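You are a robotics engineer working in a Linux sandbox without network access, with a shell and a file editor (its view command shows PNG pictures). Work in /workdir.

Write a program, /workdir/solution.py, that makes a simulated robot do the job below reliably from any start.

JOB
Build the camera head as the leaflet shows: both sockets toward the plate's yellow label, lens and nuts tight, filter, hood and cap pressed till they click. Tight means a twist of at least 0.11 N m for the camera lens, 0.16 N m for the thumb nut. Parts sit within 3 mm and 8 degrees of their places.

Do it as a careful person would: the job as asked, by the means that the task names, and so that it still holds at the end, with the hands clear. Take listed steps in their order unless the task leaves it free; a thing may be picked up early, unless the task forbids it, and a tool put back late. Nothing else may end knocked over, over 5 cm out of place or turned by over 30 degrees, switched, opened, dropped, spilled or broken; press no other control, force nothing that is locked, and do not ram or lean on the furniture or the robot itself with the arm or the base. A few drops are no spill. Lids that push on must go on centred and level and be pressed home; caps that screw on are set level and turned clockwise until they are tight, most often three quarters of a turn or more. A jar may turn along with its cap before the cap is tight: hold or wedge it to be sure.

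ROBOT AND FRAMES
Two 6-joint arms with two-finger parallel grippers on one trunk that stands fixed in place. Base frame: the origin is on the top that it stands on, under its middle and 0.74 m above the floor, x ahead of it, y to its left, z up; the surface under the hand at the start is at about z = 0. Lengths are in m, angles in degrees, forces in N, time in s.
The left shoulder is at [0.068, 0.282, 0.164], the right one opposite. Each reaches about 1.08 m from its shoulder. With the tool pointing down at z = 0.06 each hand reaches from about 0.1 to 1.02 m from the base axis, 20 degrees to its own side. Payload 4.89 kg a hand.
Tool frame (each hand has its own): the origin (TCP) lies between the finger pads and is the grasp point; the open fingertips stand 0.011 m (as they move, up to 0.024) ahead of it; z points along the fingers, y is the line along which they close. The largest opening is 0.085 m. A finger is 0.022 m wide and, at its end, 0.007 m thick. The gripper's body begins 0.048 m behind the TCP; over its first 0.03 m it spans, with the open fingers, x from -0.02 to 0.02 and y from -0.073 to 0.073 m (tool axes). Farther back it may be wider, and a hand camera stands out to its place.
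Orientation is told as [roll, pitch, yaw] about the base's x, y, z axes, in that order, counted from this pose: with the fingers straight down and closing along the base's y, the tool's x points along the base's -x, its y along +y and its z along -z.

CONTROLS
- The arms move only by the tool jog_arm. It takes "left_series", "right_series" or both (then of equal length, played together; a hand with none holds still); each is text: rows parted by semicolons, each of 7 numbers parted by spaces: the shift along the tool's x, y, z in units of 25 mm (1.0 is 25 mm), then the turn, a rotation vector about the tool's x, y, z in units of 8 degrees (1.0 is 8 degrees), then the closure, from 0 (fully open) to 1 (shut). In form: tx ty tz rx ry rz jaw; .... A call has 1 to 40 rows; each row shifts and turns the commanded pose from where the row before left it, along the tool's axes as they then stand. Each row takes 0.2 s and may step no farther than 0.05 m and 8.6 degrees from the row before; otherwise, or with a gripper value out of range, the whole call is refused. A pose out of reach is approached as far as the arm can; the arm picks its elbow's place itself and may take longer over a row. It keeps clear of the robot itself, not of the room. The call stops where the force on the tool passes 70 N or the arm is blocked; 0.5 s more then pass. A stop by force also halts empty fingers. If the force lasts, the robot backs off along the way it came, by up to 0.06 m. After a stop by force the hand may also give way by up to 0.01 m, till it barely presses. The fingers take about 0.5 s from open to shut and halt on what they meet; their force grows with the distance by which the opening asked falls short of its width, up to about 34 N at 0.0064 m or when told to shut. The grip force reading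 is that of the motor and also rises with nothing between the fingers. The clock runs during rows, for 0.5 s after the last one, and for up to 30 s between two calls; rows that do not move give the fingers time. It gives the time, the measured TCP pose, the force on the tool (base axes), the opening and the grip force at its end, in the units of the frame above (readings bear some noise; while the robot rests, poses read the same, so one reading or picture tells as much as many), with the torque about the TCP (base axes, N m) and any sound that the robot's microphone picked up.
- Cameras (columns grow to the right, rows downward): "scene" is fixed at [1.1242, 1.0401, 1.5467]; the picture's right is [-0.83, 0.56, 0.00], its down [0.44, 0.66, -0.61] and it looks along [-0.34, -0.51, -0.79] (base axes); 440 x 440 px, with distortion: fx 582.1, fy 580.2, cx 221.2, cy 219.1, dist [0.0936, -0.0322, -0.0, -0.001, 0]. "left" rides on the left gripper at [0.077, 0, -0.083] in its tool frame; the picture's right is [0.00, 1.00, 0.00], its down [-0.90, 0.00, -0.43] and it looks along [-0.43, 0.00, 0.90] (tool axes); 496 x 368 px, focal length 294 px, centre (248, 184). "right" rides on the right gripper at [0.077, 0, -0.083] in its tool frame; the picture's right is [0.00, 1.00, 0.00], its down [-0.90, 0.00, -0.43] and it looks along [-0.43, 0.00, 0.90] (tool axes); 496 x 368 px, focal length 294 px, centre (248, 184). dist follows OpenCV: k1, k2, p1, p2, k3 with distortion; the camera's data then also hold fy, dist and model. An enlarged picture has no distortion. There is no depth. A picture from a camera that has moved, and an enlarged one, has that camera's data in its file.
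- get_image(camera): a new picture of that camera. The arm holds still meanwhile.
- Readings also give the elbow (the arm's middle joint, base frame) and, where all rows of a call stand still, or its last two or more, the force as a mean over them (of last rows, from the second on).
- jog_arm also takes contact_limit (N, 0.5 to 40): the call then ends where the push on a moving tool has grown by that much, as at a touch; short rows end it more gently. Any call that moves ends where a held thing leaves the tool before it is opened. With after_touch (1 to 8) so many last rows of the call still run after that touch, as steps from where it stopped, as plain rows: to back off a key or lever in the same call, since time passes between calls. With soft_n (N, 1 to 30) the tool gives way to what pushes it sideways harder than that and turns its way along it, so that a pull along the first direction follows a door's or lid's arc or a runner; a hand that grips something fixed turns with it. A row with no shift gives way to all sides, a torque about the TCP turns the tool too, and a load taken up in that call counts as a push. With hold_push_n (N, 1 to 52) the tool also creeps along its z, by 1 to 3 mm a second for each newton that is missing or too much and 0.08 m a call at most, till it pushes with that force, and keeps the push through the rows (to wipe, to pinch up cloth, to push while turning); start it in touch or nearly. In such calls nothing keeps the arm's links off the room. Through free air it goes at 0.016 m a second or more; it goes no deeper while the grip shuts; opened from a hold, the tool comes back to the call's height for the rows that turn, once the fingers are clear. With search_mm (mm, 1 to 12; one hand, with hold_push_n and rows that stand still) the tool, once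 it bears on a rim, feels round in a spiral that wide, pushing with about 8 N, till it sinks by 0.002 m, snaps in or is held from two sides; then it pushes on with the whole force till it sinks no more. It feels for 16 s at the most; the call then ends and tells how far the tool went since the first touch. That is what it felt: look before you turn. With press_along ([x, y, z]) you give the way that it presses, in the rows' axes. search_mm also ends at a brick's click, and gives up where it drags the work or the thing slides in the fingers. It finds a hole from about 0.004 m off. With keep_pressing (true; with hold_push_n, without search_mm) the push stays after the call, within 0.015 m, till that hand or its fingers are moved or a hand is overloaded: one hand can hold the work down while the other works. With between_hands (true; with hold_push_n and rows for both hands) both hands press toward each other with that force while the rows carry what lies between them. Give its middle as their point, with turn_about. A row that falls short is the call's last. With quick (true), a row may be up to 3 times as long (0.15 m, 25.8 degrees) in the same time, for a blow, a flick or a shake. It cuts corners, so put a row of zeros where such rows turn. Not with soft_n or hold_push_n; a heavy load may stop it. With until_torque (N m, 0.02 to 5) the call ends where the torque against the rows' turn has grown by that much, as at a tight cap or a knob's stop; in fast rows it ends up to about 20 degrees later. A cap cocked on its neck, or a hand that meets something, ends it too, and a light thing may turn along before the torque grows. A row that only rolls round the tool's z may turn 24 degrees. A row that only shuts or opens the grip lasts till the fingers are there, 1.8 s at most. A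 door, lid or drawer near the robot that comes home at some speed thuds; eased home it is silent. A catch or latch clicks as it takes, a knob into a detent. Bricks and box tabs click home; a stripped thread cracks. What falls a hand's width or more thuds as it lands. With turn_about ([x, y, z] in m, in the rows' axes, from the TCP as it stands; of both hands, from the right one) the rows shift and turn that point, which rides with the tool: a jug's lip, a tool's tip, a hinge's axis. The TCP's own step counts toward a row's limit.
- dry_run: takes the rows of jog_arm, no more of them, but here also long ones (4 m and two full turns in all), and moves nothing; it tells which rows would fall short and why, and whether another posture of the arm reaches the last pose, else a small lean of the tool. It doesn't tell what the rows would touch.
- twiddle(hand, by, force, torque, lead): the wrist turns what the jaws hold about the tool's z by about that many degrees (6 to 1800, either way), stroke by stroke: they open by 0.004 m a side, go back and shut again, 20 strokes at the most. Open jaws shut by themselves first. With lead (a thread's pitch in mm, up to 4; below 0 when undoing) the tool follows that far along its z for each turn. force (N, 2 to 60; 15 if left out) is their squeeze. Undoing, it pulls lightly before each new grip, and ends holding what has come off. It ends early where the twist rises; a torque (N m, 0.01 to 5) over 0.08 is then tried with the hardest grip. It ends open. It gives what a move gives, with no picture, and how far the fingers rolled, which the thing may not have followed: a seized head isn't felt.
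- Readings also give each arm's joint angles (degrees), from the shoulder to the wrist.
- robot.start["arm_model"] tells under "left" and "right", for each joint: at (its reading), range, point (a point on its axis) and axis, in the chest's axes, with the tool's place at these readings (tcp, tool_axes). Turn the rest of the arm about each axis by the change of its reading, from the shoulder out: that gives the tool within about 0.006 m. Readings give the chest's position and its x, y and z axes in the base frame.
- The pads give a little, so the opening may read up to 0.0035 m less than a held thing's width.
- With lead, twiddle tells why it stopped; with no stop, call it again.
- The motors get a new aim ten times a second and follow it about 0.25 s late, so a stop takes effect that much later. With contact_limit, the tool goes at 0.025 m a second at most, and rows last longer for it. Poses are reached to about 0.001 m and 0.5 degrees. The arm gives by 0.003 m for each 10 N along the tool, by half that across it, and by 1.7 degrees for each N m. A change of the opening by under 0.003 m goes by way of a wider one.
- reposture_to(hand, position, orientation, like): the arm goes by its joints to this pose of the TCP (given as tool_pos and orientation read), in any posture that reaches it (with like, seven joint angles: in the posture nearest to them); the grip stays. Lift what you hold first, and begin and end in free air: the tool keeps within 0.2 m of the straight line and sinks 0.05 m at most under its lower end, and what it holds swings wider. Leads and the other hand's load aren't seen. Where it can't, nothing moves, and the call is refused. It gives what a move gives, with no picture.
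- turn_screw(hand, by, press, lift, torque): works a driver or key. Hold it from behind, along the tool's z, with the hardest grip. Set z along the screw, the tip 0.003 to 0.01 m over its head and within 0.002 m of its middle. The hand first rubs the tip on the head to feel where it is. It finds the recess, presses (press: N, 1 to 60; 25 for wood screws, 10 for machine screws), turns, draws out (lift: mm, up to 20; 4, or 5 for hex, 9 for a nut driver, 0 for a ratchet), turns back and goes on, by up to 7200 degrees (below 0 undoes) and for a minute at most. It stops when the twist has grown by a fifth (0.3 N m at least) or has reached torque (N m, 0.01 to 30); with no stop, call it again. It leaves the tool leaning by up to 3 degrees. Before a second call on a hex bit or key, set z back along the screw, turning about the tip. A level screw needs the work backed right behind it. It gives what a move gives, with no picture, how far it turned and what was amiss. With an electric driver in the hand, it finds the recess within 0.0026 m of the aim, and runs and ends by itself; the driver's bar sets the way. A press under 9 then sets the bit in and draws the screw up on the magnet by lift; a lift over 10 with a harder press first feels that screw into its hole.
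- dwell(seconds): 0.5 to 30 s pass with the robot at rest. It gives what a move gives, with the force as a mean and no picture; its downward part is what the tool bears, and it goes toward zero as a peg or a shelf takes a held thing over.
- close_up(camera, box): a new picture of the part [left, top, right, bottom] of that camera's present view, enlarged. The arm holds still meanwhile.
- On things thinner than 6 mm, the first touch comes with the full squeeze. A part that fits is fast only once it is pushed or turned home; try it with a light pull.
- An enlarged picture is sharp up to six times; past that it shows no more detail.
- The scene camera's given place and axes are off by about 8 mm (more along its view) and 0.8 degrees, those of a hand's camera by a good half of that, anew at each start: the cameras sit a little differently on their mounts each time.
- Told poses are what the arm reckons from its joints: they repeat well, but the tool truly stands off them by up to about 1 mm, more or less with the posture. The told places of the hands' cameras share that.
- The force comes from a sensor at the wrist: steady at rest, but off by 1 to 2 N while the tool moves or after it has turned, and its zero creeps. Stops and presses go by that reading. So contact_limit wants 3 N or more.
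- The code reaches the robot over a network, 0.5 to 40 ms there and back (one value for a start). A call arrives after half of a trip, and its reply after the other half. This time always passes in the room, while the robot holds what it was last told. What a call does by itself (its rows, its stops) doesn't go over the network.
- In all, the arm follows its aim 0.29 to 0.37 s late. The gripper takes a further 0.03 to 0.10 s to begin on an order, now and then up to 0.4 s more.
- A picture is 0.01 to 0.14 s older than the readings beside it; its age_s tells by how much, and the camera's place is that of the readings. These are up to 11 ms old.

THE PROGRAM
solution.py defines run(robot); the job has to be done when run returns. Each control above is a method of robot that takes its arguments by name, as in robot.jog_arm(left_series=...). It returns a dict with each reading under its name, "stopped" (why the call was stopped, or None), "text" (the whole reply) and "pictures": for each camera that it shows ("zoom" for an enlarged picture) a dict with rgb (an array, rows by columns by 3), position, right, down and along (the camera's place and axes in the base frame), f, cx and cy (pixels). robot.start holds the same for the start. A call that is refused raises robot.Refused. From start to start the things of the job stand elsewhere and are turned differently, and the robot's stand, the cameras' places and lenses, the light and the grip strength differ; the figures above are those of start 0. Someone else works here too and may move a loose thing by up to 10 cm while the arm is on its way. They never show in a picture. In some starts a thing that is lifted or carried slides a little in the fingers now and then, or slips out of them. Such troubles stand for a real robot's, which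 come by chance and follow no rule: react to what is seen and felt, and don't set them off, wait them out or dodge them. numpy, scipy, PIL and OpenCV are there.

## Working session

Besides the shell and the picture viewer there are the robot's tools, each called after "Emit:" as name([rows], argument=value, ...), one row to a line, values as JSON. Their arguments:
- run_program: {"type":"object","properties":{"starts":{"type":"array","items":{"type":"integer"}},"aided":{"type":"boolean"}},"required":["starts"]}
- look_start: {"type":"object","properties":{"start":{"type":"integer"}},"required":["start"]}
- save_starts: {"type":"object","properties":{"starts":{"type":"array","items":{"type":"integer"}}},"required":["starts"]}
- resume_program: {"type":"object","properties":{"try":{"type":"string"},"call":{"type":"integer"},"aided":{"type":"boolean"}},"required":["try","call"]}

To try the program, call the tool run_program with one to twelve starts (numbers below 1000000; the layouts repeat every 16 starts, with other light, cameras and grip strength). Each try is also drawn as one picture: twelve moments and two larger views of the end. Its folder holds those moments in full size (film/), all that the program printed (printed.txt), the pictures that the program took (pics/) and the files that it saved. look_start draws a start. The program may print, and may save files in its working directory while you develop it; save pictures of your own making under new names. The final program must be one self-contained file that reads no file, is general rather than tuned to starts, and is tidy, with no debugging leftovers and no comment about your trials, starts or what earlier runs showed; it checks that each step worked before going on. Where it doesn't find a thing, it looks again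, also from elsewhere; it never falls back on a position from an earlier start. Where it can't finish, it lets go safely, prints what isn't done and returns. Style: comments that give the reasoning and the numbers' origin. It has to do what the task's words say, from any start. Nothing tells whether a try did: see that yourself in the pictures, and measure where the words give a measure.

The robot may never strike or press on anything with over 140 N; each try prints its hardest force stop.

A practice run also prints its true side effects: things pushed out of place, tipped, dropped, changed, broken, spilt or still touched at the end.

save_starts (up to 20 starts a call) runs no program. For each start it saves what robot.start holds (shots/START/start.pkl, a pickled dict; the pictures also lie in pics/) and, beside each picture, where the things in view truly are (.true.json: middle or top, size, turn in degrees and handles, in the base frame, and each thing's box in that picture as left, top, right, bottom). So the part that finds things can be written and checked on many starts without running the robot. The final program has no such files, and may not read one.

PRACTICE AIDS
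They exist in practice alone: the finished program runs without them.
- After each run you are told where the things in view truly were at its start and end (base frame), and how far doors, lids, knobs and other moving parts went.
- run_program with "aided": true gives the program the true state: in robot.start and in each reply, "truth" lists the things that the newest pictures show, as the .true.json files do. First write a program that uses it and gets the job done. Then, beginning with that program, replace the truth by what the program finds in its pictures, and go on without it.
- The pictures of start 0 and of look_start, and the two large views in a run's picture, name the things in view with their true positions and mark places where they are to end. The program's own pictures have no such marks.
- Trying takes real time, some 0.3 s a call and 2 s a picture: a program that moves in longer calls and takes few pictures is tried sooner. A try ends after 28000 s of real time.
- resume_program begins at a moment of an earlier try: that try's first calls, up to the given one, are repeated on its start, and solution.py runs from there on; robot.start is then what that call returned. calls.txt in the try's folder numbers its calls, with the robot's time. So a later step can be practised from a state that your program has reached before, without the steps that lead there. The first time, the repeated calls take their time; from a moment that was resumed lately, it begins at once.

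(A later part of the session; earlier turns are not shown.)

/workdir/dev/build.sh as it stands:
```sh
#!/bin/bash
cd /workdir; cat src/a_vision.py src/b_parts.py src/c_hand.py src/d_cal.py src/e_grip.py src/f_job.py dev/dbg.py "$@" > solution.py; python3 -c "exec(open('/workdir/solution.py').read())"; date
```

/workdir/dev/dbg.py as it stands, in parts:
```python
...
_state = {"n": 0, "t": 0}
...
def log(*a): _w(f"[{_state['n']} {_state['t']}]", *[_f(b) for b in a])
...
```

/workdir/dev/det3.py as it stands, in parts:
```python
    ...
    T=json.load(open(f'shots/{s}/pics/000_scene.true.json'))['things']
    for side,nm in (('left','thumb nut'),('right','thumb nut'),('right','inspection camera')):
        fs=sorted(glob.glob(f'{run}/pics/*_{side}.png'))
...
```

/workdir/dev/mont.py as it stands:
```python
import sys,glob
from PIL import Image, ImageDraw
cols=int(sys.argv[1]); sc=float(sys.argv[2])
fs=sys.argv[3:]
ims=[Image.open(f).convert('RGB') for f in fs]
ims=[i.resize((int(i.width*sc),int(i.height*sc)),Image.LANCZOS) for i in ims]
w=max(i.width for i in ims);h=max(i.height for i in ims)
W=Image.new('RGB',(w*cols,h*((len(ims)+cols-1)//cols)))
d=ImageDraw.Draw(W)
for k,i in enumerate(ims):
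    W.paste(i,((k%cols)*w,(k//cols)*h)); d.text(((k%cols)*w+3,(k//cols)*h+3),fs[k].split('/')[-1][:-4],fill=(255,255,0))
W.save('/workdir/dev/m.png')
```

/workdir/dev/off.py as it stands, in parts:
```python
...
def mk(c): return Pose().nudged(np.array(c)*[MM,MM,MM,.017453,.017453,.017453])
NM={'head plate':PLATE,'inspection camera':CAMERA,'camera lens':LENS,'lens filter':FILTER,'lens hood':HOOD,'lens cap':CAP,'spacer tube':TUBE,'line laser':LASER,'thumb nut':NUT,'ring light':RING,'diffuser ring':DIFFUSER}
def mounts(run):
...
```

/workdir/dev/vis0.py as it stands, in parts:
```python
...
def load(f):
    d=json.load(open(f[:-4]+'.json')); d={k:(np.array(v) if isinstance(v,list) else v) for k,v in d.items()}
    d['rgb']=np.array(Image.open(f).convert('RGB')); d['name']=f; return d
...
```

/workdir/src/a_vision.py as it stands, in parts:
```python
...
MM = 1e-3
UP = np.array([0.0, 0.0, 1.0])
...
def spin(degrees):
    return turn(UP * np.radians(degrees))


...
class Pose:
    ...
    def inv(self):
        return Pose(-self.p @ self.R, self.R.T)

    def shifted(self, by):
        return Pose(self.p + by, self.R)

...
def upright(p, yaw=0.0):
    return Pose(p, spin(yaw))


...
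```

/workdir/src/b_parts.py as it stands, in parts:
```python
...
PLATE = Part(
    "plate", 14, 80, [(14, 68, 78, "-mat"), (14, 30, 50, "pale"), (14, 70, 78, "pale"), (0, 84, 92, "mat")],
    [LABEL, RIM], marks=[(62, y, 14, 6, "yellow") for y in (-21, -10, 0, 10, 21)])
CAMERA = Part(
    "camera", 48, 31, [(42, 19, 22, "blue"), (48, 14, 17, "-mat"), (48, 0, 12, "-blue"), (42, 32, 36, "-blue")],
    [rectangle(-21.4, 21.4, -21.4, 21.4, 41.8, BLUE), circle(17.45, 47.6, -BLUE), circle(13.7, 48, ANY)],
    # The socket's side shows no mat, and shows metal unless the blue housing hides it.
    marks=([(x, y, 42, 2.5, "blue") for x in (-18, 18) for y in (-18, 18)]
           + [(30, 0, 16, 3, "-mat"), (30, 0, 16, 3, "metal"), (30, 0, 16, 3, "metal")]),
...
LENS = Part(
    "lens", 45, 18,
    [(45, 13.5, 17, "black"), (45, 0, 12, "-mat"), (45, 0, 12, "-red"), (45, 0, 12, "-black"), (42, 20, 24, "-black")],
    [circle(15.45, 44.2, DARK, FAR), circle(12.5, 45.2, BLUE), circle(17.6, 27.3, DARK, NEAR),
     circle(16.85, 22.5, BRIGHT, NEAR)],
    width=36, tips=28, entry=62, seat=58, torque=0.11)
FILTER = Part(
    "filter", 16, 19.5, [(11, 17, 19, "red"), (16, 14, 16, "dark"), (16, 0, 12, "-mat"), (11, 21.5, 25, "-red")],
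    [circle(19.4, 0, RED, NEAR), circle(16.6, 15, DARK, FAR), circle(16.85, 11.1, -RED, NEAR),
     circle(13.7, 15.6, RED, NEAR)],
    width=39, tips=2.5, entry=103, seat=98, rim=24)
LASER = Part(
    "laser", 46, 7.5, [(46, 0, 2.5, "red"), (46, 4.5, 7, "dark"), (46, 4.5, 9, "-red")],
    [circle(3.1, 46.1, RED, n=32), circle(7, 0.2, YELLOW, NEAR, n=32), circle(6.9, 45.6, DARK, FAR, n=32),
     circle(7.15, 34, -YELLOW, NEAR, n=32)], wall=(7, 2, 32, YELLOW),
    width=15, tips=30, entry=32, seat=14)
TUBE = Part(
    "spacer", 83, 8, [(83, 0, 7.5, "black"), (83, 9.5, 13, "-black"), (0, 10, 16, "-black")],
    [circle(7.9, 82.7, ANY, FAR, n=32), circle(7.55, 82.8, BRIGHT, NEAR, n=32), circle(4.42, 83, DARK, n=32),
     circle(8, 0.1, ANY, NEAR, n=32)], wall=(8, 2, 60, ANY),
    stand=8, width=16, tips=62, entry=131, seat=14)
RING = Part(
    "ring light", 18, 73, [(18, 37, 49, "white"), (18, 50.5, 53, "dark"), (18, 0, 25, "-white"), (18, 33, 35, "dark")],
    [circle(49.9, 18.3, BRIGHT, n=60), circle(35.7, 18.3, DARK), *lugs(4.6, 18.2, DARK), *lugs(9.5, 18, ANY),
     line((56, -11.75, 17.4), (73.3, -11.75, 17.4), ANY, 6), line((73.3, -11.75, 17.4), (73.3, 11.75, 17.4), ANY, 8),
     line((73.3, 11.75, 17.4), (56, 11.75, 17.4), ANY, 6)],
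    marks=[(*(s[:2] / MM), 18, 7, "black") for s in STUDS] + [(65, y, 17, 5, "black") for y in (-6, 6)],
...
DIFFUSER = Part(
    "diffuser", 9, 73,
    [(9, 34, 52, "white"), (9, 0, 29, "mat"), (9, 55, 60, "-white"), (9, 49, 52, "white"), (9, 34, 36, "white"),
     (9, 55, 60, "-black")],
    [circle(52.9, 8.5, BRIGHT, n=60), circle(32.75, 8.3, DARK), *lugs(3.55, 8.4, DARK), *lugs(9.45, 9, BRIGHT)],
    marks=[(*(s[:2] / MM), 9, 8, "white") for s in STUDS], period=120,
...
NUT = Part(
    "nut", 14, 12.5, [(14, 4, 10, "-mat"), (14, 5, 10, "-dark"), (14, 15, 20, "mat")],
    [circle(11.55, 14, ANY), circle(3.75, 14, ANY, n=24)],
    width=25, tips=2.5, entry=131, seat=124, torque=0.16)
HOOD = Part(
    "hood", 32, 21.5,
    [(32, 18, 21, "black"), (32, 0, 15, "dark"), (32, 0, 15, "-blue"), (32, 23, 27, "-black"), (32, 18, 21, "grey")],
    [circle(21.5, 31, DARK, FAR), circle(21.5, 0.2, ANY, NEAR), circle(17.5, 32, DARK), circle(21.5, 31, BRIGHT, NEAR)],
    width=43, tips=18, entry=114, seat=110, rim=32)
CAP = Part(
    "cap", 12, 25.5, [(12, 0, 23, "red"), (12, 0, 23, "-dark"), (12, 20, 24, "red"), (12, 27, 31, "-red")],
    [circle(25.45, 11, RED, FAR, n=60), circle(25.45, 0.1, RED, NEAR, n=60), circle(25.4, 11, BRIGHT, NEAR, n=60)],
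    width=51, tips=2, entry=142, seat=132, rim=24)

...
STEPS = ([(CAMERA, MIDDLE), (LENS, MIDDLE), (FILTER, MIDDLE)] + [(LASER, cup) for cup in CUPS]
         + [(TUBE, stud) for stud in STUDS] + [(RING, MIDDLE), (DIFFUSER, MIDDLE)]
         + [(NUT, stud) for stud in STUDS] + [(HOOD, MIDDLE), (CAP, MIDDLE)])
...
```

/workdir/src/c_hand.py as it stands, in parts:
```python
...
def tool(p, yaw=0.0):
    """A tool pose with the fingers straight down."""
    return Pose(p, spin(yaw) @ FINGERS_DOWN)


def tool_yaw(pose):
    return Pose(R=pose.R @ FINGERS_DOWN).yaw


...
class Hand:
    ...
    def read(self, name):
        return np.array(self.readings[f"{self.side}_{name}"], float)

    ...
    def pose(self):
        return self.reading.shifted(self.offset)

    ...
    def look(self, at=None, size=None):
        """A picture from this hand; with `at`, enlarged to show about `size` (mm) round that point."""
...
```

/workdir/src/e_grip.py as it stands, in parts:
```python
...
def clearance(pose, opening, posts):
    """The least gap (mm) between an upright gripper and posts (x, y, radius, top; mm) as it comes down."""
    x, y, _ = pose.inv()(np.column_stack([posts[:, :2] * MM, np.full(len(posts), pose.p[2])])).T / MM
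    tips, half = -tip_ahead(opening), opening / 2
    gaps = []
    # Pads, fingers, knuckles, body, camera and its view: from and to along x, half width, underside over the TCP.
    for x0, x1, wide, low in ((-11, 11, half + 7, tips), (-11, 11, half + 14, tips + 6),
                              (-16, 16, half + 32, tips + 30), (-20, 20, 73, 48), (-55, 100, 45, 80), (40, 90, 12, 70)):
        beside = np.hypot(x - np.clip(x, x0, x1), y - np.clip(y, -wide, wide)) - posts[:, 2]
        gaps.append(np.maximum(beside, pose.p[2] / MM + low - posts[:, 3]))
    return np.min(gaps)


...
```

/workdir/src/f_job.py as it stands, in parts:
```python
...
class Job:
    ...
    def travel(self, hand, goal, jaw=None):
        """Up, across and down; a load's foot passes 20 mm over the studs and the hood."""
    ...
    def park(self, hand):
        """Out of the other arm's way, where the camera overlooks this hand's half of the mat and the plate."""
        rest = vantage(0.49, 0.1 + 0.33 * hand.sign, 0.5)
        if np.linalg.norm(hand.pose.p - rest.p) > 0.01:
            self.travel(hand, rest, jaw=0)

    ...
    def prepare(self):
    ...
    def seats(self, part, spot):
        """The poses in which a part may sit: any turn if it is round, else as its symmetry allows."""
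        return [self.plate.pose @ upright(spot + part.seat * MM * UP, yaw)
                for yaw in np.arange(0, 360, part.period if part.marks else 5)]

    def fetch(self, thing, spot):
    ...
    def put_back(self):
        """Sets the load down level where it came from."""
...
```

```bash
cd /workdir && nproc; python3 -c "
import json;T=json.load(open('shots/3/pics/000_scene.true.json'));print(T.keys());print(T['things'][2])"
python3 - <<'EOF'
s=open('/workdir/src/e_grip.py').read()
s=s.replace('''    # Pads, fingers, knuckles, body, camera and its view:''','''    # Pads, fingers, knuckles, body and camera:''')
s=s.replace(''', (40, 90, 12, 70)):''','''):''')
open('/workdir/src/e_grip.py','w').write(s)
s=open('/workdir/src/b_parts.py').read()
s=s.replace("entry=114, seat=110,","entry=114, seat=109.5,").replace("entry=142, seat=132,","entry=142, seat=133.5,")
open('/workdir/src/b_parts.py','w').write(s)
EOF
cat > dev/x8.py <<'EOF'

import json
NM={'head plate':PLATE,'inspection camera':CAMERA,'camera lens':LENS,'lens filter':FILTER,'lens hood':HOOD,'lens cap':CAP,'spacer tube':TUBE,'line laser':LASER,'thumb nut':NUT,'ring light':RING,'diffuser ring':DIFFUSER}
def run(robot):
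    job = Job(robot); job.prepare()
    def truth():
        T=_state["truth"]
        return T["things"] if isinstance(T,dict) and "things" in T else T
    for k,(thing,(part,spot)) in enumerate(zip(job.things,STEPS)):
        if thing.pose is None: print("unseen",part.name); continue
        was=thing.pose
        try:
            job.surveyor = job.left if thing.pose.p[1] > job.plate.pose.p[1] else job.right
            hand = job.fetch(thing, spot)
            seat = job.seats(part, spot)[0]
            g = (seat @ job.held.inv()).shifted((max(131, part.entry) + 20 - part.seat)*MM*UP)
            job.travel(hand, tool(g.p, tool_yaw(hand.pose)))
            job.put_back()
        except Setback as e:
            hand = job.surveyor
            at = hand.pose.p
            if job.load: job.put_back()
            job.park(hand); hand.look(); T=truth()
            if isinstance(T,dict): T=sum((v if isinstance(v,list) else v.get("things",[]) for v in T.values()),[])
            known=[t.pose.p for t in job.things if t.pose is not None and t is not thing and t.part is part]
            c=[t for t in T if NM.get(t["name"]) is part and all(np.linalg.norm(np.array(t["centre"][:2])-p[:2])>.012 for p in known)]
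            print(k, e, "from", (was.p/MM).round(), "hand", (at/MM).round(), [(t["centre"],t["size"]) for t in c])
            log("EVENT", part.name, json.dumps(T))
            if c:
                p=np.array(c[0]["centre"])
                for yaw in (0,90*-hand.sign):
                    job.travel(hand, tool([p[0],p[1],0.17 if np.linalg.norm(p[:2]-job.plate.pose.p[:2])>.17 else .2],yaw).shifted(spin(yaw)@[0.05,0,0]), jaw=0)
                    hand.look(p, max(90,2*part.radius+50,part.height+50)); log("SHOT", part.name, json.dumps(c[0]))
                thing.pose=upright(p*[1,1,0])
EOF
dev/build.sh dev/x8.py
```

```text
2
dict_keys(['time_s', 'things'])
{'name': 'line laser', 'centre': [0.634, 0.258, 0.023], 'size': [0.015, 0.015, 0.046], 'yaw': 88.0, 'tilt': 0, 'foot_top_z': [0.0, 0.046], 'box': [230, 272, 236, 289]}
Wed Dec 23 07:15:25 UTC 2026
```

Emit:
run_program(starts=[101,102,103,104,105,106,107,108,109,110,111,112], aided=true)

```text
start 101: the program ran to its end; ended at 387 s after 214 calls; force stops 0; side effects: none; picture: runs/022_start101/film.png
truly, at the start (base frame, m): head plate middle [0.49, 0.08, 0.065], turned 103.0 degrees; inspection camera middle [0.498, -0.097, 0.024], turned 101.0 degrees; line laser middle [0.618, 0.172, 0.023], turned 84.0 degrees; line laser middle [0.619, 0.209, 0.023], turned 123.0 degrees; spacer tube middle [0.4, -0.225, 0.05], turned 90.0 degrees; spacer tube middle [0.4, -0.17, 0.05], turned 90.0 degrees; spacer tube middle [0.4, -0.115, 0.05], turned 90.0 degrees; ring light middle [0.422, 0.266, 0.009], turned 95.0 degrees; diffuser ring middle [0.356, 0.488, 0.005], turned 56.0 degrees; camera lens middle [0.49, -0.161, 0.023], turned 83.0 degrees; lens filter middle [0.495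, -0.233, 0.008], turned 57.0 degrees; lens hood middle [0.63, -0.187, 0.016], turned 93.0 degrees; lens cap middle [0.633, -0.034, 0.006], turned 80.0 degrees; thumb nut middle [0.598, 0.316, 0.007], turned 59.0 degrees; thumb nut middle [0.523, 0.463, 0.007], turned 100.0 degrees; thumb nut middle [0.648, 0.396, 0.007], turned 77.0 degrees
truly, at the end (base frame, m): head plate middle [0.49, 0.08, 0.065], turned 103.0 degrees; inspection camera middle [0.498, -0.098, 0.024], turned 101.0 degrees; line laser middle [0.618, 0.172, 0.023], turned 84.0 degrees; line laser middle [0.619, 0.209, 0.023], turned 123.0 degrees; spacer tube middle [0.4, -0.115, 0.05], turned 90.0 degrees; ring light middle [0.42, 0.265, 0.009], turned 94.0 degrees; diffuser ring middle [0.355, 0.487, 0.005], turned 56.0 degrees; lens filter middle [0.495, -0.234, 0.008], turned 58.0 degrees; lens hood middle [0.631, -0.188, 0.016], turned 93.0 degrees; lens cap middle [0.633, -0.035, 0.006], turned 80.0 degrees; thumb nut middle [0.597, 0.319, 0.007], turned 59.0 degrees; thumb nut middle [0.523, 0.465, 0.007], turned 99.0 degrees; thumb nut middle [0.647, 0.397, 0.007], turned 78.0 degrees

start 102: the program ran to its end; ended at 386 s after 221 calls; force stops 0; side effects: none; picture: runs/022_start102/film.png
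truly, at the start (base frame, m): head plate middle [0.53, 0.095, 0.065], turned 72.0 degrees; inspection camera middle [0.463, -0.064, 0.024], turned 130.0 degrees; line laser middle [0.582, 0.233, 0.023], turned 87.0 degrees; line laser middle [0.496, 0.375, 0.023], turned 123.0 degrees; spacer tube middle [0.4, -0.225, 0.05], turned 90.0 degrees; spacer tube middle [0.4, -0.17, 0.05], turned 90.0 degrees; spacer tube middle [0.4, -0.115, 0.05], turned 90.0 degrees; ring light middle [0.417, 0.279, 0.009], turned 92.0 degrees; diffuser ring middle [0.482, 0.504, 0.005], turned 92.0 degrees; camera lens middle [0.525, -0.184, 0.023], turned 76.0 degrees; lens filter middle [0.563, -0.277, 0.008], turned 54.0 degrees; lens hood middle [0.643, -0.219, 0.016], turned 72.0 degrees; lens cap middle [0.593, -0.087, 0.006], turned 98.0 degrees; thumb nut middle [0.645, 0.332, 0.007], turned 83.0 degrees; thumb nut middle [0.6, 0.425, 0.007], turned 117.0 degrees; thumb nut middle [0.547, 0.335, 0.007], turned 106.0 degrees
truly, at the end (base frame, m): head plate middle [0.53, 0.095, 0.065], turned 72.0 degrees; inspection camera middle [0.462, -0.063, 0.024], turned 130.0 degrees; line laser middle [0.582, 0.233, 0.023], turned 87.0 degrees; line laser middle [0.497, 0.376, 0.023], turned 124.0 degrees; spacer tube middle [0.4, -0.225, 0.05], turned 90.0 degrees; spacer tube middle [0.4, -0.17, 0.05], turned 101.0 degrees; spacer tube middle [0.4, -0.115, 0.05], turned 90.0 degrees; ring light middle [0.419, 0.28, 0.009], turned 93.0 degrees; diffuser ring middle [0.484, 0.505, 0.005], turned 92.0 degrees; camera lens middle [0.525, -0.184, 0.023], turned 76.0 degrees; lens filter middle [0.563, -0.277, 0.008], turned 55.0 degrees; lens hood middle [0.63, -0.218, 0.016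], turned 75.0 degrees; lens cap middle [0.551, -0.102, 0.006], turned 87.0 degrees; thumb nut middle [0.646, 0.332, 0.007], turned 84.0 degrees; thumb nut middle [0.603, 0.426, 0.007], turned 123.0 degrees; thumb nut middle [0.548, 0.336, 0.007], turned 110.0 degrees
13 the hood slipped out of the fingers from [ 642. -220.   -0.] hand [ 620. -153.  192.] [([0.63, -0.218, 0.016], [0.043, 0.043, 0.032])]
14 the cap slipped out of the fingers from [592. -88.  -0.] hand [568. -17. 186.] [([0.551, -0.102, 0.006], [0.051, 0.051, 0.012])]

start 103: the program ran to its end; ended at 383 s after 224 calls; force stops 0; side effects: none; picture: runs/022_start103/film.png
truly, at the start (base frame, m): head plate middle [0.517, 0.081, 0.065], turned 87.0 degrees; inspection camera middle [0.509, -0.057, 0.024], turned 96.0 degrees; line laser middle [0.631, 0.21, 0.023], turned 119.0 degrees; line laser middle [0.598, 0.258, 0.023], turned 78.0 degrees; spacer tube middle [0.4, -0.225, 0.05], turned 90.0 degrees; spacer tube middle [0.4, -0.17, 0.05], turned 90.0 degrees; spacer tube middle [0.4, -0.115, 0.05], turned 90.0 degrees; ring light middle [0.489, 0.252, 0.009], turned 88.0 degrees; diffuser ring middle [0.451, 0.464, 0.005], turned 65.0 degrees; camera lens middle [0.469, -0.169, 0.023], turned 83.0 degrees; lens filter middle [0.488, -0.281, 0.008], turned 69.0 degrees; lens hood middle [0.562, -0.189, 0.016], turned 86.0 degrees; lens cap middle [0.598, -0.066, 0.006], turned 88.0 degrees; thumb nut middle [0.648, 0.308, 0.007], turned 78.0 degrees; thumb nut middle [0.652, 0.422, 0.007], turned 110.0 degrees; thumb nut middle [0.607, 0.508, 0.007], turned 100.0 degrees
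truly, at the end (base frame, m): head plate middle [0.517, 0.081, 0.065], turned 87.0 degrees; inspection camera middle [0.509, -0.057, 0.024], turned 96.0 degrees; line laser middle [0.63, 0.209, 0.023], turned 120.0 degrees; line laser middle [0.597, 0.257, 0.023], turned 78.0 degrees; spacer tube middle [0.4, -0.225, 0.05], turned 93.0 degrees; spacer tube middle [0.4, -0.169, 0.05], turned 90.0 degrees; spacer tube middle [0.4, -0.114, 0.05], turned 90.0 degrees; ring light middle [0.488, 0.251, 0.009], turned 89.0 degrees; diffuser ring middle [0.451, 0.464, 0.005], turned 65.0 degrees; camera lens middle [0.469, -0.168, 0.023], turned 87.0 degrees; lens filter middle [0.486, -0.278, 0.008], turned 72.0 degrees; lens hood middle [0.562, -0.188, 0.016], turned 86.0 degrees; lens cap middle [0.599, -0.066, 0.006], turned 88.0 degrees; thumb nut middle [0.656, 0.361, 0.007], turned 71.0 degrees; thumb nut middle [0.651, 0.422, 0.007], turned 110.0 degrees; thumb nut middle [0.561, 0.107, 0.021], turned 95.0 degrees
8 the ring light slipped out of the fingers from [488. 253.  -0.] hand [464. 216.  55.] [([0.488, 0.251, 0.009], [0.128, 0.146, 0.018])]
10 the nut did not come between the fingers from [648. 309.   0.] hand [647. 308.  27.] [([0.656, 0.361, 0.007], [0.025, 0.025, 0.014])]
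12 the nut slipped out of the fingers from [607. 508.   0.] hand [568. 219. 178.] [([0.561, 0.107, 0.021], [0.025, 0.025, 0.014])]

start 104: the program ran to its end; ended at 378 s after 217 calls; force stops 0; side effects: none; picture: runs/022_start104/film.png
truly, at the start (base frame, m): head plate middle [0.482, 0.078, 0.065], turned 87.0 degrees; inspection camera middle [0.636, 0.05, 0.024], turned 120.0 degrees; line laser middle [0.67, 0.184, 0.023], turned 84.0 degrees; line laser middle [0.606, 0.195, 0.023], turned 59.0 degrees; spacer tube middle [0.4, -0.225, 0.05], turned 90.0 degrees; spacer tube middle [0.4, -0.17, 0.05], turned 90.0 degrees; spacer tube middle [0.4, -0.115, 0.05], turned 90.0 degrees; ring light middle [0.482, 0.286, 0.009], turned 79.0 degrees; diffuser ring middle [0.382, 0.47, 0.005], turned 82.0 degrees; camera lens middle [0.515, -0.097, 0.023], turned 122.0 degrees; lens filter middle [0.536, -0.278, 0.008], turned 76.0 degrees; lens hood middle [0.582, -0.19, 0.016], turned 113.0 degrees; lens cap middle [0.617, -0.098, 0.006], turned 63.0 degrees; thumb nut middle [0.51, 0.423, 0.007], turned 77.0 degrees; thumb nut middle [0.65, 0.338, 0.007], turned 104.0 degrees; thumb nut middle [0.625, 0.407, 0.007], turned 115.0 degrees
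truly, at the end (base frame, m): head plate middle [0.482, 0.078, 0.065], turned 87.0 degrees; inspection camera middle [0.636, 0.049, 0.024], turned 120.0 degrees; line laser middle [0.671, 0.186, 0.023], turned 86.0 degrees; line laser middle [0.606, 0.195, 0.023], turned 59.0 degrees; spacer tube middle [0.4, -0.225, 0.05], turned 91.0 degrees; spacer tube middle [0.4, -0.17, 0.05], turned 90.0 degrees; spacer tube middle [0.4, -0.115, 0.05], turned 90.0 degrees; ring light middle [0.482, 0.286, 0.009], turned 79.0 degrees; diffuser ring middle [0.382, 0.471, 0.005], turned 82.0 degrees; camera lens middle [0.515, -0.097, 0.023], turned 122.0 degrees; lens filter middle [0.533, -0.244, 0.008], turned 72.0 degrees; lens hood middle [0.583, -0.19, 0.016], turned 113.0 degrees; lens cap middle [0.618, -0.098, 0.006], turned 63.0 degrees; thumb nut middle [0.51, 0.422, 0.007], turned 77.0 degrees; thumb nut middle [0.651, 0.34, 0.007], turned 104.0 degrees; thumb nut middle [0.625, 0.407, 0.007], turned 115.0 degrees
2 the filter slipped out of the fingers from [ 535. -277.   -0.] hand [ 529. -230.  178.] [([0.533, -0.244, 0.008], [0.039, 0.039, 0.016])]
11 the nut is not where it was from [624. 408.   0.] hand [624. 410.  86.] [([0.625, 0.407, 0.007], [0.025, 0.025, 0.014])]

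start 105: the program ran to its end; ended at 380 s after 212 calls; force stops 0; side effects: none; picture: runs/022_start105/film.png
truly, at the start (base frame, m): head plate middle [0.463, 0.076, 0.065], turned 100.0 degrees; inspection camera middle [0.473, -0.081, 0.024], turned 122.0 degrees; line laser middle [0.582, 0.209, 0.023], turned 87.0 degrees; line laser middle [0.636, 0.234, 0.023], turned 75.0 degrees; spacer tube middle [0.4, -0.225, 0.05], turned 90.0 degrees; spacer tube middle [0.4, -0.17, 0.05], turned 90.0 degrees; spacer tube middle [0.4, -0.115, 0.05], turned 90.0 degrees; ring light middle [0.465, 0.288, 0.009], turned 107.0 degrees; diffuser ring middle [0.47, 0.498, 0.005], turned 101.0 degrees; camera lens middle [0.455, -0.189, 0.023], turned 82.0 degrees; lens filter middle [0.538, -0.27, 0.008], turned 93.0 degrees; lens hood middle [0.646, -0.225, 0.016], turned 117.0 degrees; lens cap middle [0.577, -0.124, 0.006], turned 101.0 degrees; thumb nut middle [0.625, 0.284, 0.007], turned 98.0 degrees; thumb nut middle [0.612, 0.43, 0.007], turned 110.0 degrees; thumb nut middle [0.654, 0.477, 0.007], turned 90.0 degrees
truly, at the end (base frame, m): head plate middle [0.463, 0.076, 0.065], turned 100.0 degrees; inspection camera middle [0.473, -0.083, 0.024], turned 122.0 degrees; line laser middle [0.583, 0.209, 0.023], turned 87.0 degrees; line laser middle [0.636, 0.234, 0.023], turned 75.0 degrees; spacer tube middle [0.4, -0.225, 0.05], turned 91.0 degrees; spacer tube middle [0.4, -0.17, 0.05], turned 90.0 degrees; spacer tube middle [0.4, -0.115, 0.05], turned 90.0 degrees; ring light middle [0.464, 0.289, 0.009], turned 108.0 degrees; diffuser ring middle [0.47, 0.499, 0.005], turned 101.0 degrees; camera lens middle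 [0.455, -0.19, 0.023], turned 82.0 degrees; lens filter middle [0.538, -0.27, 0.008], turned 93.0 degrees; lens hood middle [0.647, -0.226, 0.016], turned 117.0 degrees; lens cap middle [0.578, -0.125, 0.006], turned 101.0 degrees; thumb nut middle [0.626, 0.286, 0.007], turned 96.0 degrees; thumb nut middle [0.612, 0.43, 0.007], turned 110.0 degrees; thumb nut middle [0.654, 0.477, 0.007], turned 86.0 degrees
11 the nut is not where it was from [611. 430.   0.] hand [611. 431.  87.] [([0.612, 0.43, 0.007], [0.025, 0.025, 0.014])]

start 106: the program ran to its end; ended at 391 s after 222 calls; force stops 0; side effects: none; picture: runs/022_start106/film.png
truly, at the start (base frame, m): head plate middle [0.509, 0.093, 0.065], turned 74.0 degrees; inspection camera middle [0.5, -0.074, 0.024], turned 95.0 degrees; line laser middle [0.662, 0.196, 0.023], turned 88.0 degrees; line laser middle [0.617, 0.297, 0.023], turned 100.0 degrees; spacer tube middle [0.4, -0.225, 0.05], turned 90.0 degrees; spacer tube middle [0.4, -0.17, 0.05], turned 90.0 degrees; spacer tube middle [0.4, -0.115, 0.05], turned 90.0 degrees; ring light middle [0.489, 0.298, 0.009], turned 87.0 degrees; diffuser ring middle [0.504, 0.503, 0.005], turned 83.0 degrees; camera lens middle [0.488, -0.135, 0.023], turned 84.0 degrees; lens filter middle [0.448, -0.283, 0.008], turned 65.0 degrees; lens hood middle [0.551, -0.174, 0.016], turned 99.0 degrees; lens cap middle [0.629, -0.103, 0.006], turned 117.0 degrees; thumb nut middle [0.549, 0.397, 0.007], turned 67.0 degrees; thumb nut middle [0.652, 0.429, 0.007], turned 114.0 degrees; thumb nut middle [0.626, 0.505, 0.007], turned 102.0 degrees
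truly, at the end (base frame, m): head plate middle [0.509, 0.093, 0.065], turned 74.0 degrees; inspection camera middle [0.5, -0.074, 0.024], turned 95.0 degrees; line laser middle [0.663, 0.196, 0.023], turned 88.0 degrees; line laser middle [0.616, 0.297, 0.023], turned 104.0 degrees; spacer tube middle [0.4, -0.225, 0.05], turned 90.0 degrees; spacer tube middle [0.4, -0.17, 0.05], turned 90.0 degrees; spacer tube middle [0.4, -0.115, 0.05], turned 90.0 degrees; ring light middle [0.49, 0.299, 0.009], turned 87.0 degrees; diffuser ring middle [0.503, 0.503, 0.005], turned 88.0 degrees; camera lens middle [0.487, -0.135, 0.023], turned 78.0 degrees; lens filter middle [0.448, -0.284, 0.008], turned 65.0 degrees; lens hood middle [0.552, -0.174, 0.016], turned 99.0 degrees; lens cap middle [0.63, -0.103, 0.006], turned 117.0 degrees; thumb nut middle [0.548, 0.397, 0.007], turned 67.0 degrees; thumb nut middle [0.655, 0.428, 0.007], turned 116.0 degrees; thumb nut middle [0.62, 0.593, 0.007], turned 91.0 degrees
9 the diffuser slipped out of the fingers from [512. 501.  -0.] hand [487. 468.  48.] [([0.503, 0.503, 0.005], [0.128, 0.126, 0.009])]
11 the nut did not come between the fingers from [624. 505.   0.] hand [626. 504.  26.] [([0.62, 0.593, 0.007], [0.025, 0.025, 0.014])]

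start 107: the program ran to its end; ended at 384 s after 216 calls; force stops 0; side effects: none; picture: runs/022_start107/film.png
truly, at the start (base frame, m): head plate middle [0.481, 0.109, 0.065], turned 65.0 degrees; inspection camera middle [0.478, -0.081, 0.024], turned 109.0 degrees; line laser middle [0.586, 0.244, 0.023], turned 97.0 degrees; line laser middle [0.652, 0.245, 0.023], turned 93.0 degrees; spacer tube middle [0.4, -0.225, 0.05], turned 90.0 degrees; spacer tube middle [0.4, -0.17, 0.05], turned 90.0 degrees; spacer tube middle [0.4, -0.115, 0.05], turned 90.0 degrees; ring light middle [0.416, 0.309, 0.009], turned 95.0 degrees; diffuser ring middle [0.483, 0.48, 0.005], turned 93.0 degrees; camera lens middle [0.508, -0.151, 0.023], turned 86.0 degrees; lens filter middle [0.488, -0.213, 0.008], turned 124.0 degrees; lens hood middle [0.637, -0.231, 0.016], turned 84.0 degrees; lens cap middle [0.594, -0.143, 0.006], turned 73.0 degrees; thumb nut middle [0.554, 0.292, 0.007], turned 109.0 degrees; thumb nut middle [0.615, 0.294, 0.007], turned 109.0 degrees; thumb nut middle [0.648, 0.416, 0.007], turned 107.0 degrees
truly, at the end (base frame, m): head plate middle [0.481, 0.109, 0.065], turned 65.0 degrees; inspection camera middle [0.478, -0.082, 0.024], turned 109.0 degrees; line laser middle [0.585, 0.242, 0.023], turned 97.0 degrees; line laser middle [0.652, 0.245, 0.023], turned 93.0 degrees; spacer tube middle [0.4, -0.225, 0.05], turned 91.0 degrees; spacer tube middle [0.4, -0.17, 0.05], turned 90.0 degrees; spacer tube middle [0.4, -0.115, 0.05], turned 92.0 degrees; ring light middle [0.415, 0.309, 0.009], turned 95.0 degrees; diffuser ring middle [0.482, 0.481, 0.005], turned 93.0 degrees; camera lens middle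 [0.509, -0.151, 0.023], turned 86.0 degrees; lens filter middle [0.489, -0.214, 0.008], turned 124.0 degrees; lens hood middle [0.637, -0.234, 0.016], turned 84.0 degrees; lens cap middle [0.595, -0.146, 0.006], turned 73.0 degrees; thumb nut middle [0.553, 0.292, 0.007], turned 109.0 degrees; thumb nut middle [0.614, 0.294, 0.007], turned 109.0 degrees; thumb nut middle [0.647, 0.417, 0.007], turned 106.0 degrees

start 108: the program ran to its end; ended at 380 s after 216 calls; force stops 0; side effects: none; picture: runs/022_start108/film.png
truly, at the start (base frame, m): head plate middle [0.474, 0.071, 0.065], turned 92.0 degrees; inspection camera middle [0.505, -0.072, 0.024], turned 131.0 degrees; line laser middle [0.626, 0.149, 0.023], turned 83.0 degrees; line laser middle [0.648, 0.27, 0.023], turned 72.0 degrees; spacer tube middle [0.4, -0.225, 0.05], turned 90.0 degrees; spacer tube middle [0.4, -0.17, 0.05], turned 90.0 degrees; spacer tube middle [0.4, -0.115, 0.05], turned 90.0 degrees; ring light middle [0.487, 0.272, 0.009], turned 110.0 degrees; diffuser ring middle [0.455, 0.473, 0.005], turned 91.0 degrees; camera lens middle [0.491, -0.166, 0.023], turned 78.0 degrees; lens filter middle [0.506, -0.258, 0.008], turned 73.0 degrees; lens hood middle [0.582, -0.183, 0.016], turned 81.0 degrees; lens cap middle [0.655, -0.083, 0.006], turned 93.0 degrees; thumb nut middle [0.61, 0.369, 0.007], turned 112.0 degrees; thumb nut middle [0.594, 0.425, 0.007], turned 80.0 degrees; thumb nut middle [0.659, 0.414, 0.007], turned 84.0 degrees
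truly, at the end (base frame, m): head plate middle [0.474, 0.071, 0.065], turned 92.0 degrees; inspection camera middle [0.506, -0.073, 0.024], turned 131.0 degrees; line laser middle [0.626, 0.15, 0.023], turned 83.0 degrees; line laser middle [0.649, 0.269, 0.023], turned 72.0 degrees; spacer tube middle [0.4, -0.225, 0.05], turned 90.0 degrees; spacer tube middle [0.4, -0.17, 0.05], turned 90.0 degrees; spacer tube middle [0.4, -0.115, 0.05], turned 90.0 degrees; ring light middle [0.487, 0.271, 0.009], turned 109.0 degrees; diffuser ring middle [0.455, 0.473, 0.005], turned 90.0 degrees; camera lens middle [0.492, -0.167, 0.023], turned 78.0 degrees; lens filter middle [0.506, -0.258, 0.008], turned 74.0 degrees; lens hood middle [0.582, -0.182, 0.016], turned 81.0 degrees; lens cap middle [0.655, -0.083, 0.006], turned 93.0 degrees; thumb nut middle [0.612, 0.369, 0.007], turned 112.0 degrees; thumb nut middle [0.594, 0.424, 0.007], turned 80.0 degrees; thumb nut middle [0.659, 0.416, 0.007], turned 85.0 degrees

start 109: the program ran to its end; ended at 399 s after 214 calls; force stops 0; side effects: none; picture: runs/022_start109/film.png
truly, at the start (base frame, m): head plate middle [0.446, 0.104, 0.065], turned 83.0 degrees; inspection camera middle [0.602, 0.018, 0.024], turned 134.0 degrees; line laser middle [0.658, 0.142, 0.023], turned 94.0 degrees; line laser middle [0.597, 0.235, 0.023], turned 111.0 degrees; spacer tube middle [0.4, -0.225, 0.05], turned 90.0 degrees; spacer tube middle [0.4, -0.17, 0.05], turned 90.0 degrees; spacer tube middle [0.4, -0.115, 0.05], turned 90.0 degrees; ring light middle [0.461, 0.3, 0.009], turned 90.0 degrees; diffuser ring middle [0.383, 0.449, 0.005], turned 87.0 degrees; camera lens middle [0.456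, -0.069, 0.023], turned 122.0 degrees; lens filter middle [0.497, -0.209, 0.008], turned 128.0 degrees; lens hood middle [0.605, -0.178, 0.016], turned 115.0 degrees; lens cap middle [0.561, -0.084, 0.006], turned 72.0 degrees; thumb nut middle [0.576, 0.286, 0.007], turned 118.0 degrees; thumb nut middle [0.649, 0.394, 0.007], turned 83.0 degrees; thumb nut middle [0.497, 0.541, 0.007], turned 80.0 degrees
truly, at the end (base frame, m): head plate middle [0.446, 0.104, 0.065], turned 83.0 degrees; inspection camera middle [0.602, 0.017, 0.024], turned 134.0 degrees; line laser middle [0.658, 0.142, 0.023], turned 94.0 degrees; line laser middle [0.598, 0.235, 0.023], turned 111.0 degrees; ring light middle [0.463, 0.301, 0.009], turned 91.0 degrees; diffuser ring middle [0.386, 0.449, 0.005], turned 87.0 degrees; camera lens middle [0.455, -0.069, 0.023], turned 122.0 degrees; lens filter middle [0.496, -0.21, 0.008], turned 128.0 degrees; lens hood middle [0.606, -0.178, 0.016], turned 115.0 degrees; lens cap middle [0.561, -0.083, 0.006], turned 72.0 degrees; thumb nut middle [0.572, 0.276, 0.007], turned 125.0 degrees; thumb nut middle [0.651, 0.393, 0.007], turned 84.0 degrees; thumb nut middle [0.495, 0.541, 0.007], turned 80.0 degrees; leaflet middle [0.252, 0.08, 0.133], turned 87.0 degrees

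start 110: the program ran to its end; ended at 387 s after 216 calls; force stops 0; side effects: none; picture: runs/022_start110/film.png
truly, at the start (base frame, m): head plate middle [0.512, 0.097, 0.065], turned 81.0 degrees; inspection camera middle [0.484, -0.042, 0.024], turned 99.0 degrees; line laser middle [0.57, 0.227, 0.023], turned 114.0 degrees; line laser middle [0.516, 0.238, 0.023], turned 60.0 degrees; spacer tube middle [0.4, -0.225, 0.05], turned 90.0 degrees; spacer tube middle [0.4, -0.17, 0.05], turned 90.0 degrees; spacer tube middle [0.4, -0.115, 0.05], turned 90.0 degrees; ring light middle [0.413, 0.318, 0.009], turned 91.0 degrees; diffuser ring middle [0.41, 0.508, 0.005], turned 108.0 degrees; camera lens middle [0.493, -0.128, 0.023], turned 101.0 degrees; lens filter middle [0.477, -0.227, 0.008], turned 91.0 degrees; lens hood middle [0.632, -0.233, 0.016], turned 115.0 degrees; lens cap middle [0.604, -0.127, 0.006], turned 71.0 degrees; thumb nut middle [0.539, 0.4, 0.007], turned 60.0 degrees; thumb nut middle [0.65, 0.322, 0.007], turned 93.0 degrees; thumb nut middle [0.587, 0.35, 0.007], turned 91.0 degrees
truly, at the end (base frame, m): head plate middle [0.512, 0.097, 0.065], turned 81.0 degrees; inspection camera middle [0.483, -0.043, 0.024], turned 99.0 degrees; line laser middle [0.57, 0.226, 0.023], turned 114.0 degrees; line laser middle [0.517, 0.237, 0.023], turned 60.0 degrees; spacer tube middle [0.4, -0.225, 0.05], turned 90.0 degrees; spacer tube middle [0.4, -0.17, 0.05], turned 90.0 degrees; spacer tube middle [0.4, -0.115, 0.05], turned 90.0 degrees; ring light middle [0.413, 0.319, 0.009], turned 91.0 degrees; diffuser ring middle [0.439, 0.517, 0.005], turned 108.0 degrees; camera lens middle [0.492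, -0.129, 0.023], turned 105.0 degrees; lens filter middle [0.478, -0.227, 0.008], turned 91.0 degrees; lens hood middle [0.632, -0.234, 0.016], turned 108.0 degrees; lens cap middle [0.604, -0.127, 0.006], turned 71.0 degrees; thumb nut middle [0.539, 0.401, 0.007], turned 62.0 degrees; thumb nut middle [0.649, 0.323, 0.007], turned 93.0 degrees; thumb nut middle [0.588, 0.35, 0.007], turned 89.0 degrees
9 the diffuser slipped out of the fingers from [417. 511.   0.] hand [467. 489. 176.] [([0.439, 0.517, 0.005], [0.128, 0.126, 0.009])]

start 111: the program ran to its end; ended at 395 s after 219 calls; force stops 0; side effects: none; picture: runs/022_start111/film.png
truly, at the start (base frame, m): head plate middle [0.465, 0.111, 0.065], turned 96.0 degrees; inspection camera middle [0.416, -0.033, 0.024], turned 95.0 degrees; line laser middle [0.651, 0.117, 0.023], turned 91.0 degrees; line laser middle [0.611, 0.289, 0.023], turned 83.0 degrees; spacer tube middle [0.4, -0.225, 0.05], turned 90.0 degrees; spacer tube middle [0.4, -0.17, 0.05], turned 90.0 degrees; spacer tube middle [0.4, -0.115, 0.05], turned 90.0 degrees; ring light middle [0.452, 0.301, 0.009], turned 83.0 degrees; diffuser ring middle [0.4, 0.491, 0.005], turned 71.0 degrees; camera lens middle [0.528, -0.052, 0.023], turned 95.0 degrees; lens filter middle [0.526, -0.27, 0.008], turned 97.0 degrees; lens hood middle [0.533, -0.19, 0.016], turned 93.0 degrees; lens cap middle [0.635, -0.123, 0.006], turned 74.0 degrees; thumb nut middle [0.655, 0.345, 0.007], turned 90.0 degrees; thumb nut middle [0.53, 0.447, 0.007], turned 97.0 degrees; thumb nut middle [0.579, 0.454, 0.007], turned 111.0 degrees
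truly, at the end (base frame, m): head plate middle [0.465, 0.111, 0.065], turned 96.0 degrees; inspection camera middle [0.415, -0.034, 0.024], turned 95.0 degrees; line laser middle [0.652, 0.117, 0.023], turned 91.0 degrees; line laser middle [0.611, 0.288, 0.023], turned 84.0 degrees; spacer tube middle [0.399, -0.225, 0.05], turned 90.0 degrees; spacer tube middle [0.4, -0.17, 0.05], turned 90.0 degrees; spacer tube middle [0.4, -0.115, 0.05], turned 92.0 degrees; ring light middle [0.465, 0.177, 0.033], turned 83.0 degrees; diffuser ring middle [0.4, 0.492, 0.005], turned 71.0 degrees; camera lens middle [0.566, -0.055, 0.018], turned 86.0 degrees; lens filter middle [0.526, -0.269, 0.008], turned 97.0 degrees; lens hood middle [0.533, -0.19, 0.016], turned 97.0 degrees; lens cap middle [0.636, -0.122, 0.006], turned 74.0 degrees; thumb nut middle [0.655, 0.343, 0.007], turned 88.0 degrees; thumb nut middle [0.531, 0.446, 0.007], turned 95.0 degrees; thumb nut middle [0.578, 0.452, 0.007], turned 111.0 degrees
1 the lens slipped out of the fingers from [529. -51.  -0.] hand [505.  10. 203.] [([0.566, -0.055, 0.018], [0.036, 0.036, 0.045])]
8 the ring light slipped out of the fingers from [450. 302.   0.] hand [426. 253. 187.] [([0.465, 0.177, 0.033], [0.128, 0.146, 0.018])]

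start 112: the program ran to its end; ended at 392 s after 223 calls; force stops 0; side effects: none; picture: runs/022_start112/film.png
truly, at the start (base frame, m): head plate middle [0.511, 0.132, 0.065], turned 91.0 degrees; inspection camera middle [0.42, -0.025, 0.024], turned 128.0 degrees; line laser middle [0.624, 0.244, 0.023], turned 63.0 degrees; line laser middle [0.562, 0.301, 0.023], turned 67.0 degrees; spacer tube middle [0.4, -0.225, 0.05], turned 90.0 degrees; spacer tube middle [0.4, -0.17, 0.05], turned 90.0 degrees; spacer tube middle [0.4, -0.115, 0.05], turned 90.0 degrees; ring light middle [0.42, 0.299, 0.009], turned 94.0 degrees; diffuser ring middle [0.388, 0.503, 0.005], turned 79.0 degrees; camera lens middle [0.512, -0.047, 0.023], turned 58.0 degrees; lens filter middle [0.483, -0.242, 0.008], turned 69.0 degrees; lens hood middle [0.551, -0.174, 0.016], turned 107.0 degrees; lens cap middle [0.635, -0.024, 0.006], turned 68.0 degrees; thumb nut middle [0.642, 0.349, 0.007], turned 65.0 degrees; thumb nut middle [0.504, 0.46, 0.007], turned 110.0 degrees; thumb nut middle [0.578, 0.416, 0.007], turned 79.0 degrees
truly, at the end (base frame, m): head plate middle [0.511, 0.132, 0.065], turned 91.0 degrees; inspection camera middle [0.42, -0.024, 0.024], turned 129.0 degrees; line laser middle [0.624, 0.245, 0.023], turned 62.0 degrees; line laser middle [0.562, 0.302, 0.023], turned 67.0 degrees; spacer tube middle [0.4, -0.225, 0.05], turned 90.0 degrees; spacer tube middle [0.367, 0.106, 0.008], turned 163.0 degrees; ring light middle [0.42, 0.301, 0.009], turned 94.0 degrees; diffuser ring middle [0.389, 0.504, 0.005], turned 80.0 degrees; camera lens middle [0.511, -0.048, 0.023], turned 58.0 degrees; lens filter middle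 [0.475, -0.195, 0.008], turned -48.0 degrees; lens hood middle [0.552, -0.173, 0.016], turned 107.0 degrees; lens cap middle [0.636, -0.023, 0.006], turned 68.0 degrees; thumb nut middle [0.64, 0.316, 0.007], turned 155.0 degrees; thumb nut middle [0.504, 0.461, 0.007], turned 107.0 degrees; thumb nut middle [0.579, 0.416, 0.007], turned 79.0 degrees
2 the filter slipped out of the fingers from [ 483. -242.    0.] hand [ 487. -229.  177.] [([0.475, -0.195, 0.008], [0.039, 0.039, 0.016])]
6 the spacer slipped out of the fingers from [ 400. -170.    8.] hand [427.   2. 236.] [([0.367, 0.106, 0.008], [0.016, 0.016, 0.083])]
10 the nut slipped out of the fingers from [641. 349.   0.] hand [644. 348. 122.] [([0.64, 0.316, 0.007], [0.025, 0.025, 0.014])]
```

```bash
cd /workdir; grep -h SHOT runs/022_*/log.txt | awk 'NR%2==1' | python3 -c "
import sys,json
for l in sys.stdin:
    t=json.loads(l[l.index('{'):]); print(t['name'],t['centre'],'tilt',t['tilt'],'yaw',t['yaw'],t['foot_top_z'])"
cat > dev/shots.py <<'EOF'
import sys,glob,re,os,json
def shots(run):
    """(picture file, log line) for each SHOT line: pictures are numbered in order of taking."""
    out=[]
    pics=sorted(f for f in glob.glob(run+'/pics/*.png') if not os.path.basename(f).startswith('000'))
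    calls=[l.split() for l in open(run+'/calls.txt')]
    idx=[int(c[0]) for c in calls if c[-1] in('close_up','get_image')]
    m=dict(zip(idx,pics))
    for l in open(run+'/log.txt'):
        k=re.match(r'\[(\d+) \S+\] (SHOT|EVENT)',l)
        if k: out.append((k[2],m[int(k[1])],l))
    return out
if __name__=='__main__':
    print(' '.join(f for r in sys.argv[1:] for k,f,l in shots(r) if k=='SHOT'))
EOF
python3 dev/mont.py 6 0.6 $(python3 dev/shots.py runs/022_start10[3] runs/022_start11[12] runs/022_start104)
```

```text
lens hood [0.63, -0.218, 0.016] tilt 0 yaw 75.0 [0.0, 0.032]
lens cap [0.551, -0.102, 0.006] tilt 0 yaw 87.0 [0.0, 0.012]
ring light [0.488, 0.251, 0.009] tilt 0 yaw 89.0 [0.0, 0.018]
thumb nut [0.656, 0.361, 0.007] tilt 0 yaw 71.0 [0.0, 0.014]
thumb nut [0.561, 0.107, 0.021] tilt 0 yaw 95.0 [0.014, 0.028]
lens filter [0.533, -0.244, 0.008] tilt 0 yaw 72.0 [0.0, 0.016]
thumb nut [0.625, 0.407, 0.007] tilt 0 yaw 115.0 [0.0, 0.014]
thumb nut [0.612, 0.43, 0.007] tilt 0 yaw 110.0 [0.0, 0.014]
diffuser ring [0.503, 0.503, 0.005] tilt 0 yaw 88.0 [0.0, 0.009]
thumb nut [0.62, 0.593, 0.007] tilt 0 yaw 91.0 [0.0, 0.014]
diffuser ring [0.439, 0.517, 0.005] tilt 0 yaw 108.0 [0.0, 0.009]
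camera lens [0.566, -0.055, 0.018] tilt 90 yaw 86.0 [-0.006, 0.042]
ring light [0.465, 0.177, 0.033] tilt 20 yaw 83.0 [-0.007, 0.072]
lens filter [0.475, -0.195, 0.008] tilt 180 yaw -48.0 [0.0, 0.016]
spacer tube [0.367, 0.106, 0.008] tilt 90 yaw 163.0 [-0.003, 0.019]
thumb nut [0.64, 0.316, 0.007] tilt 180 yaw 155.0 [0.0, 0.014]
```

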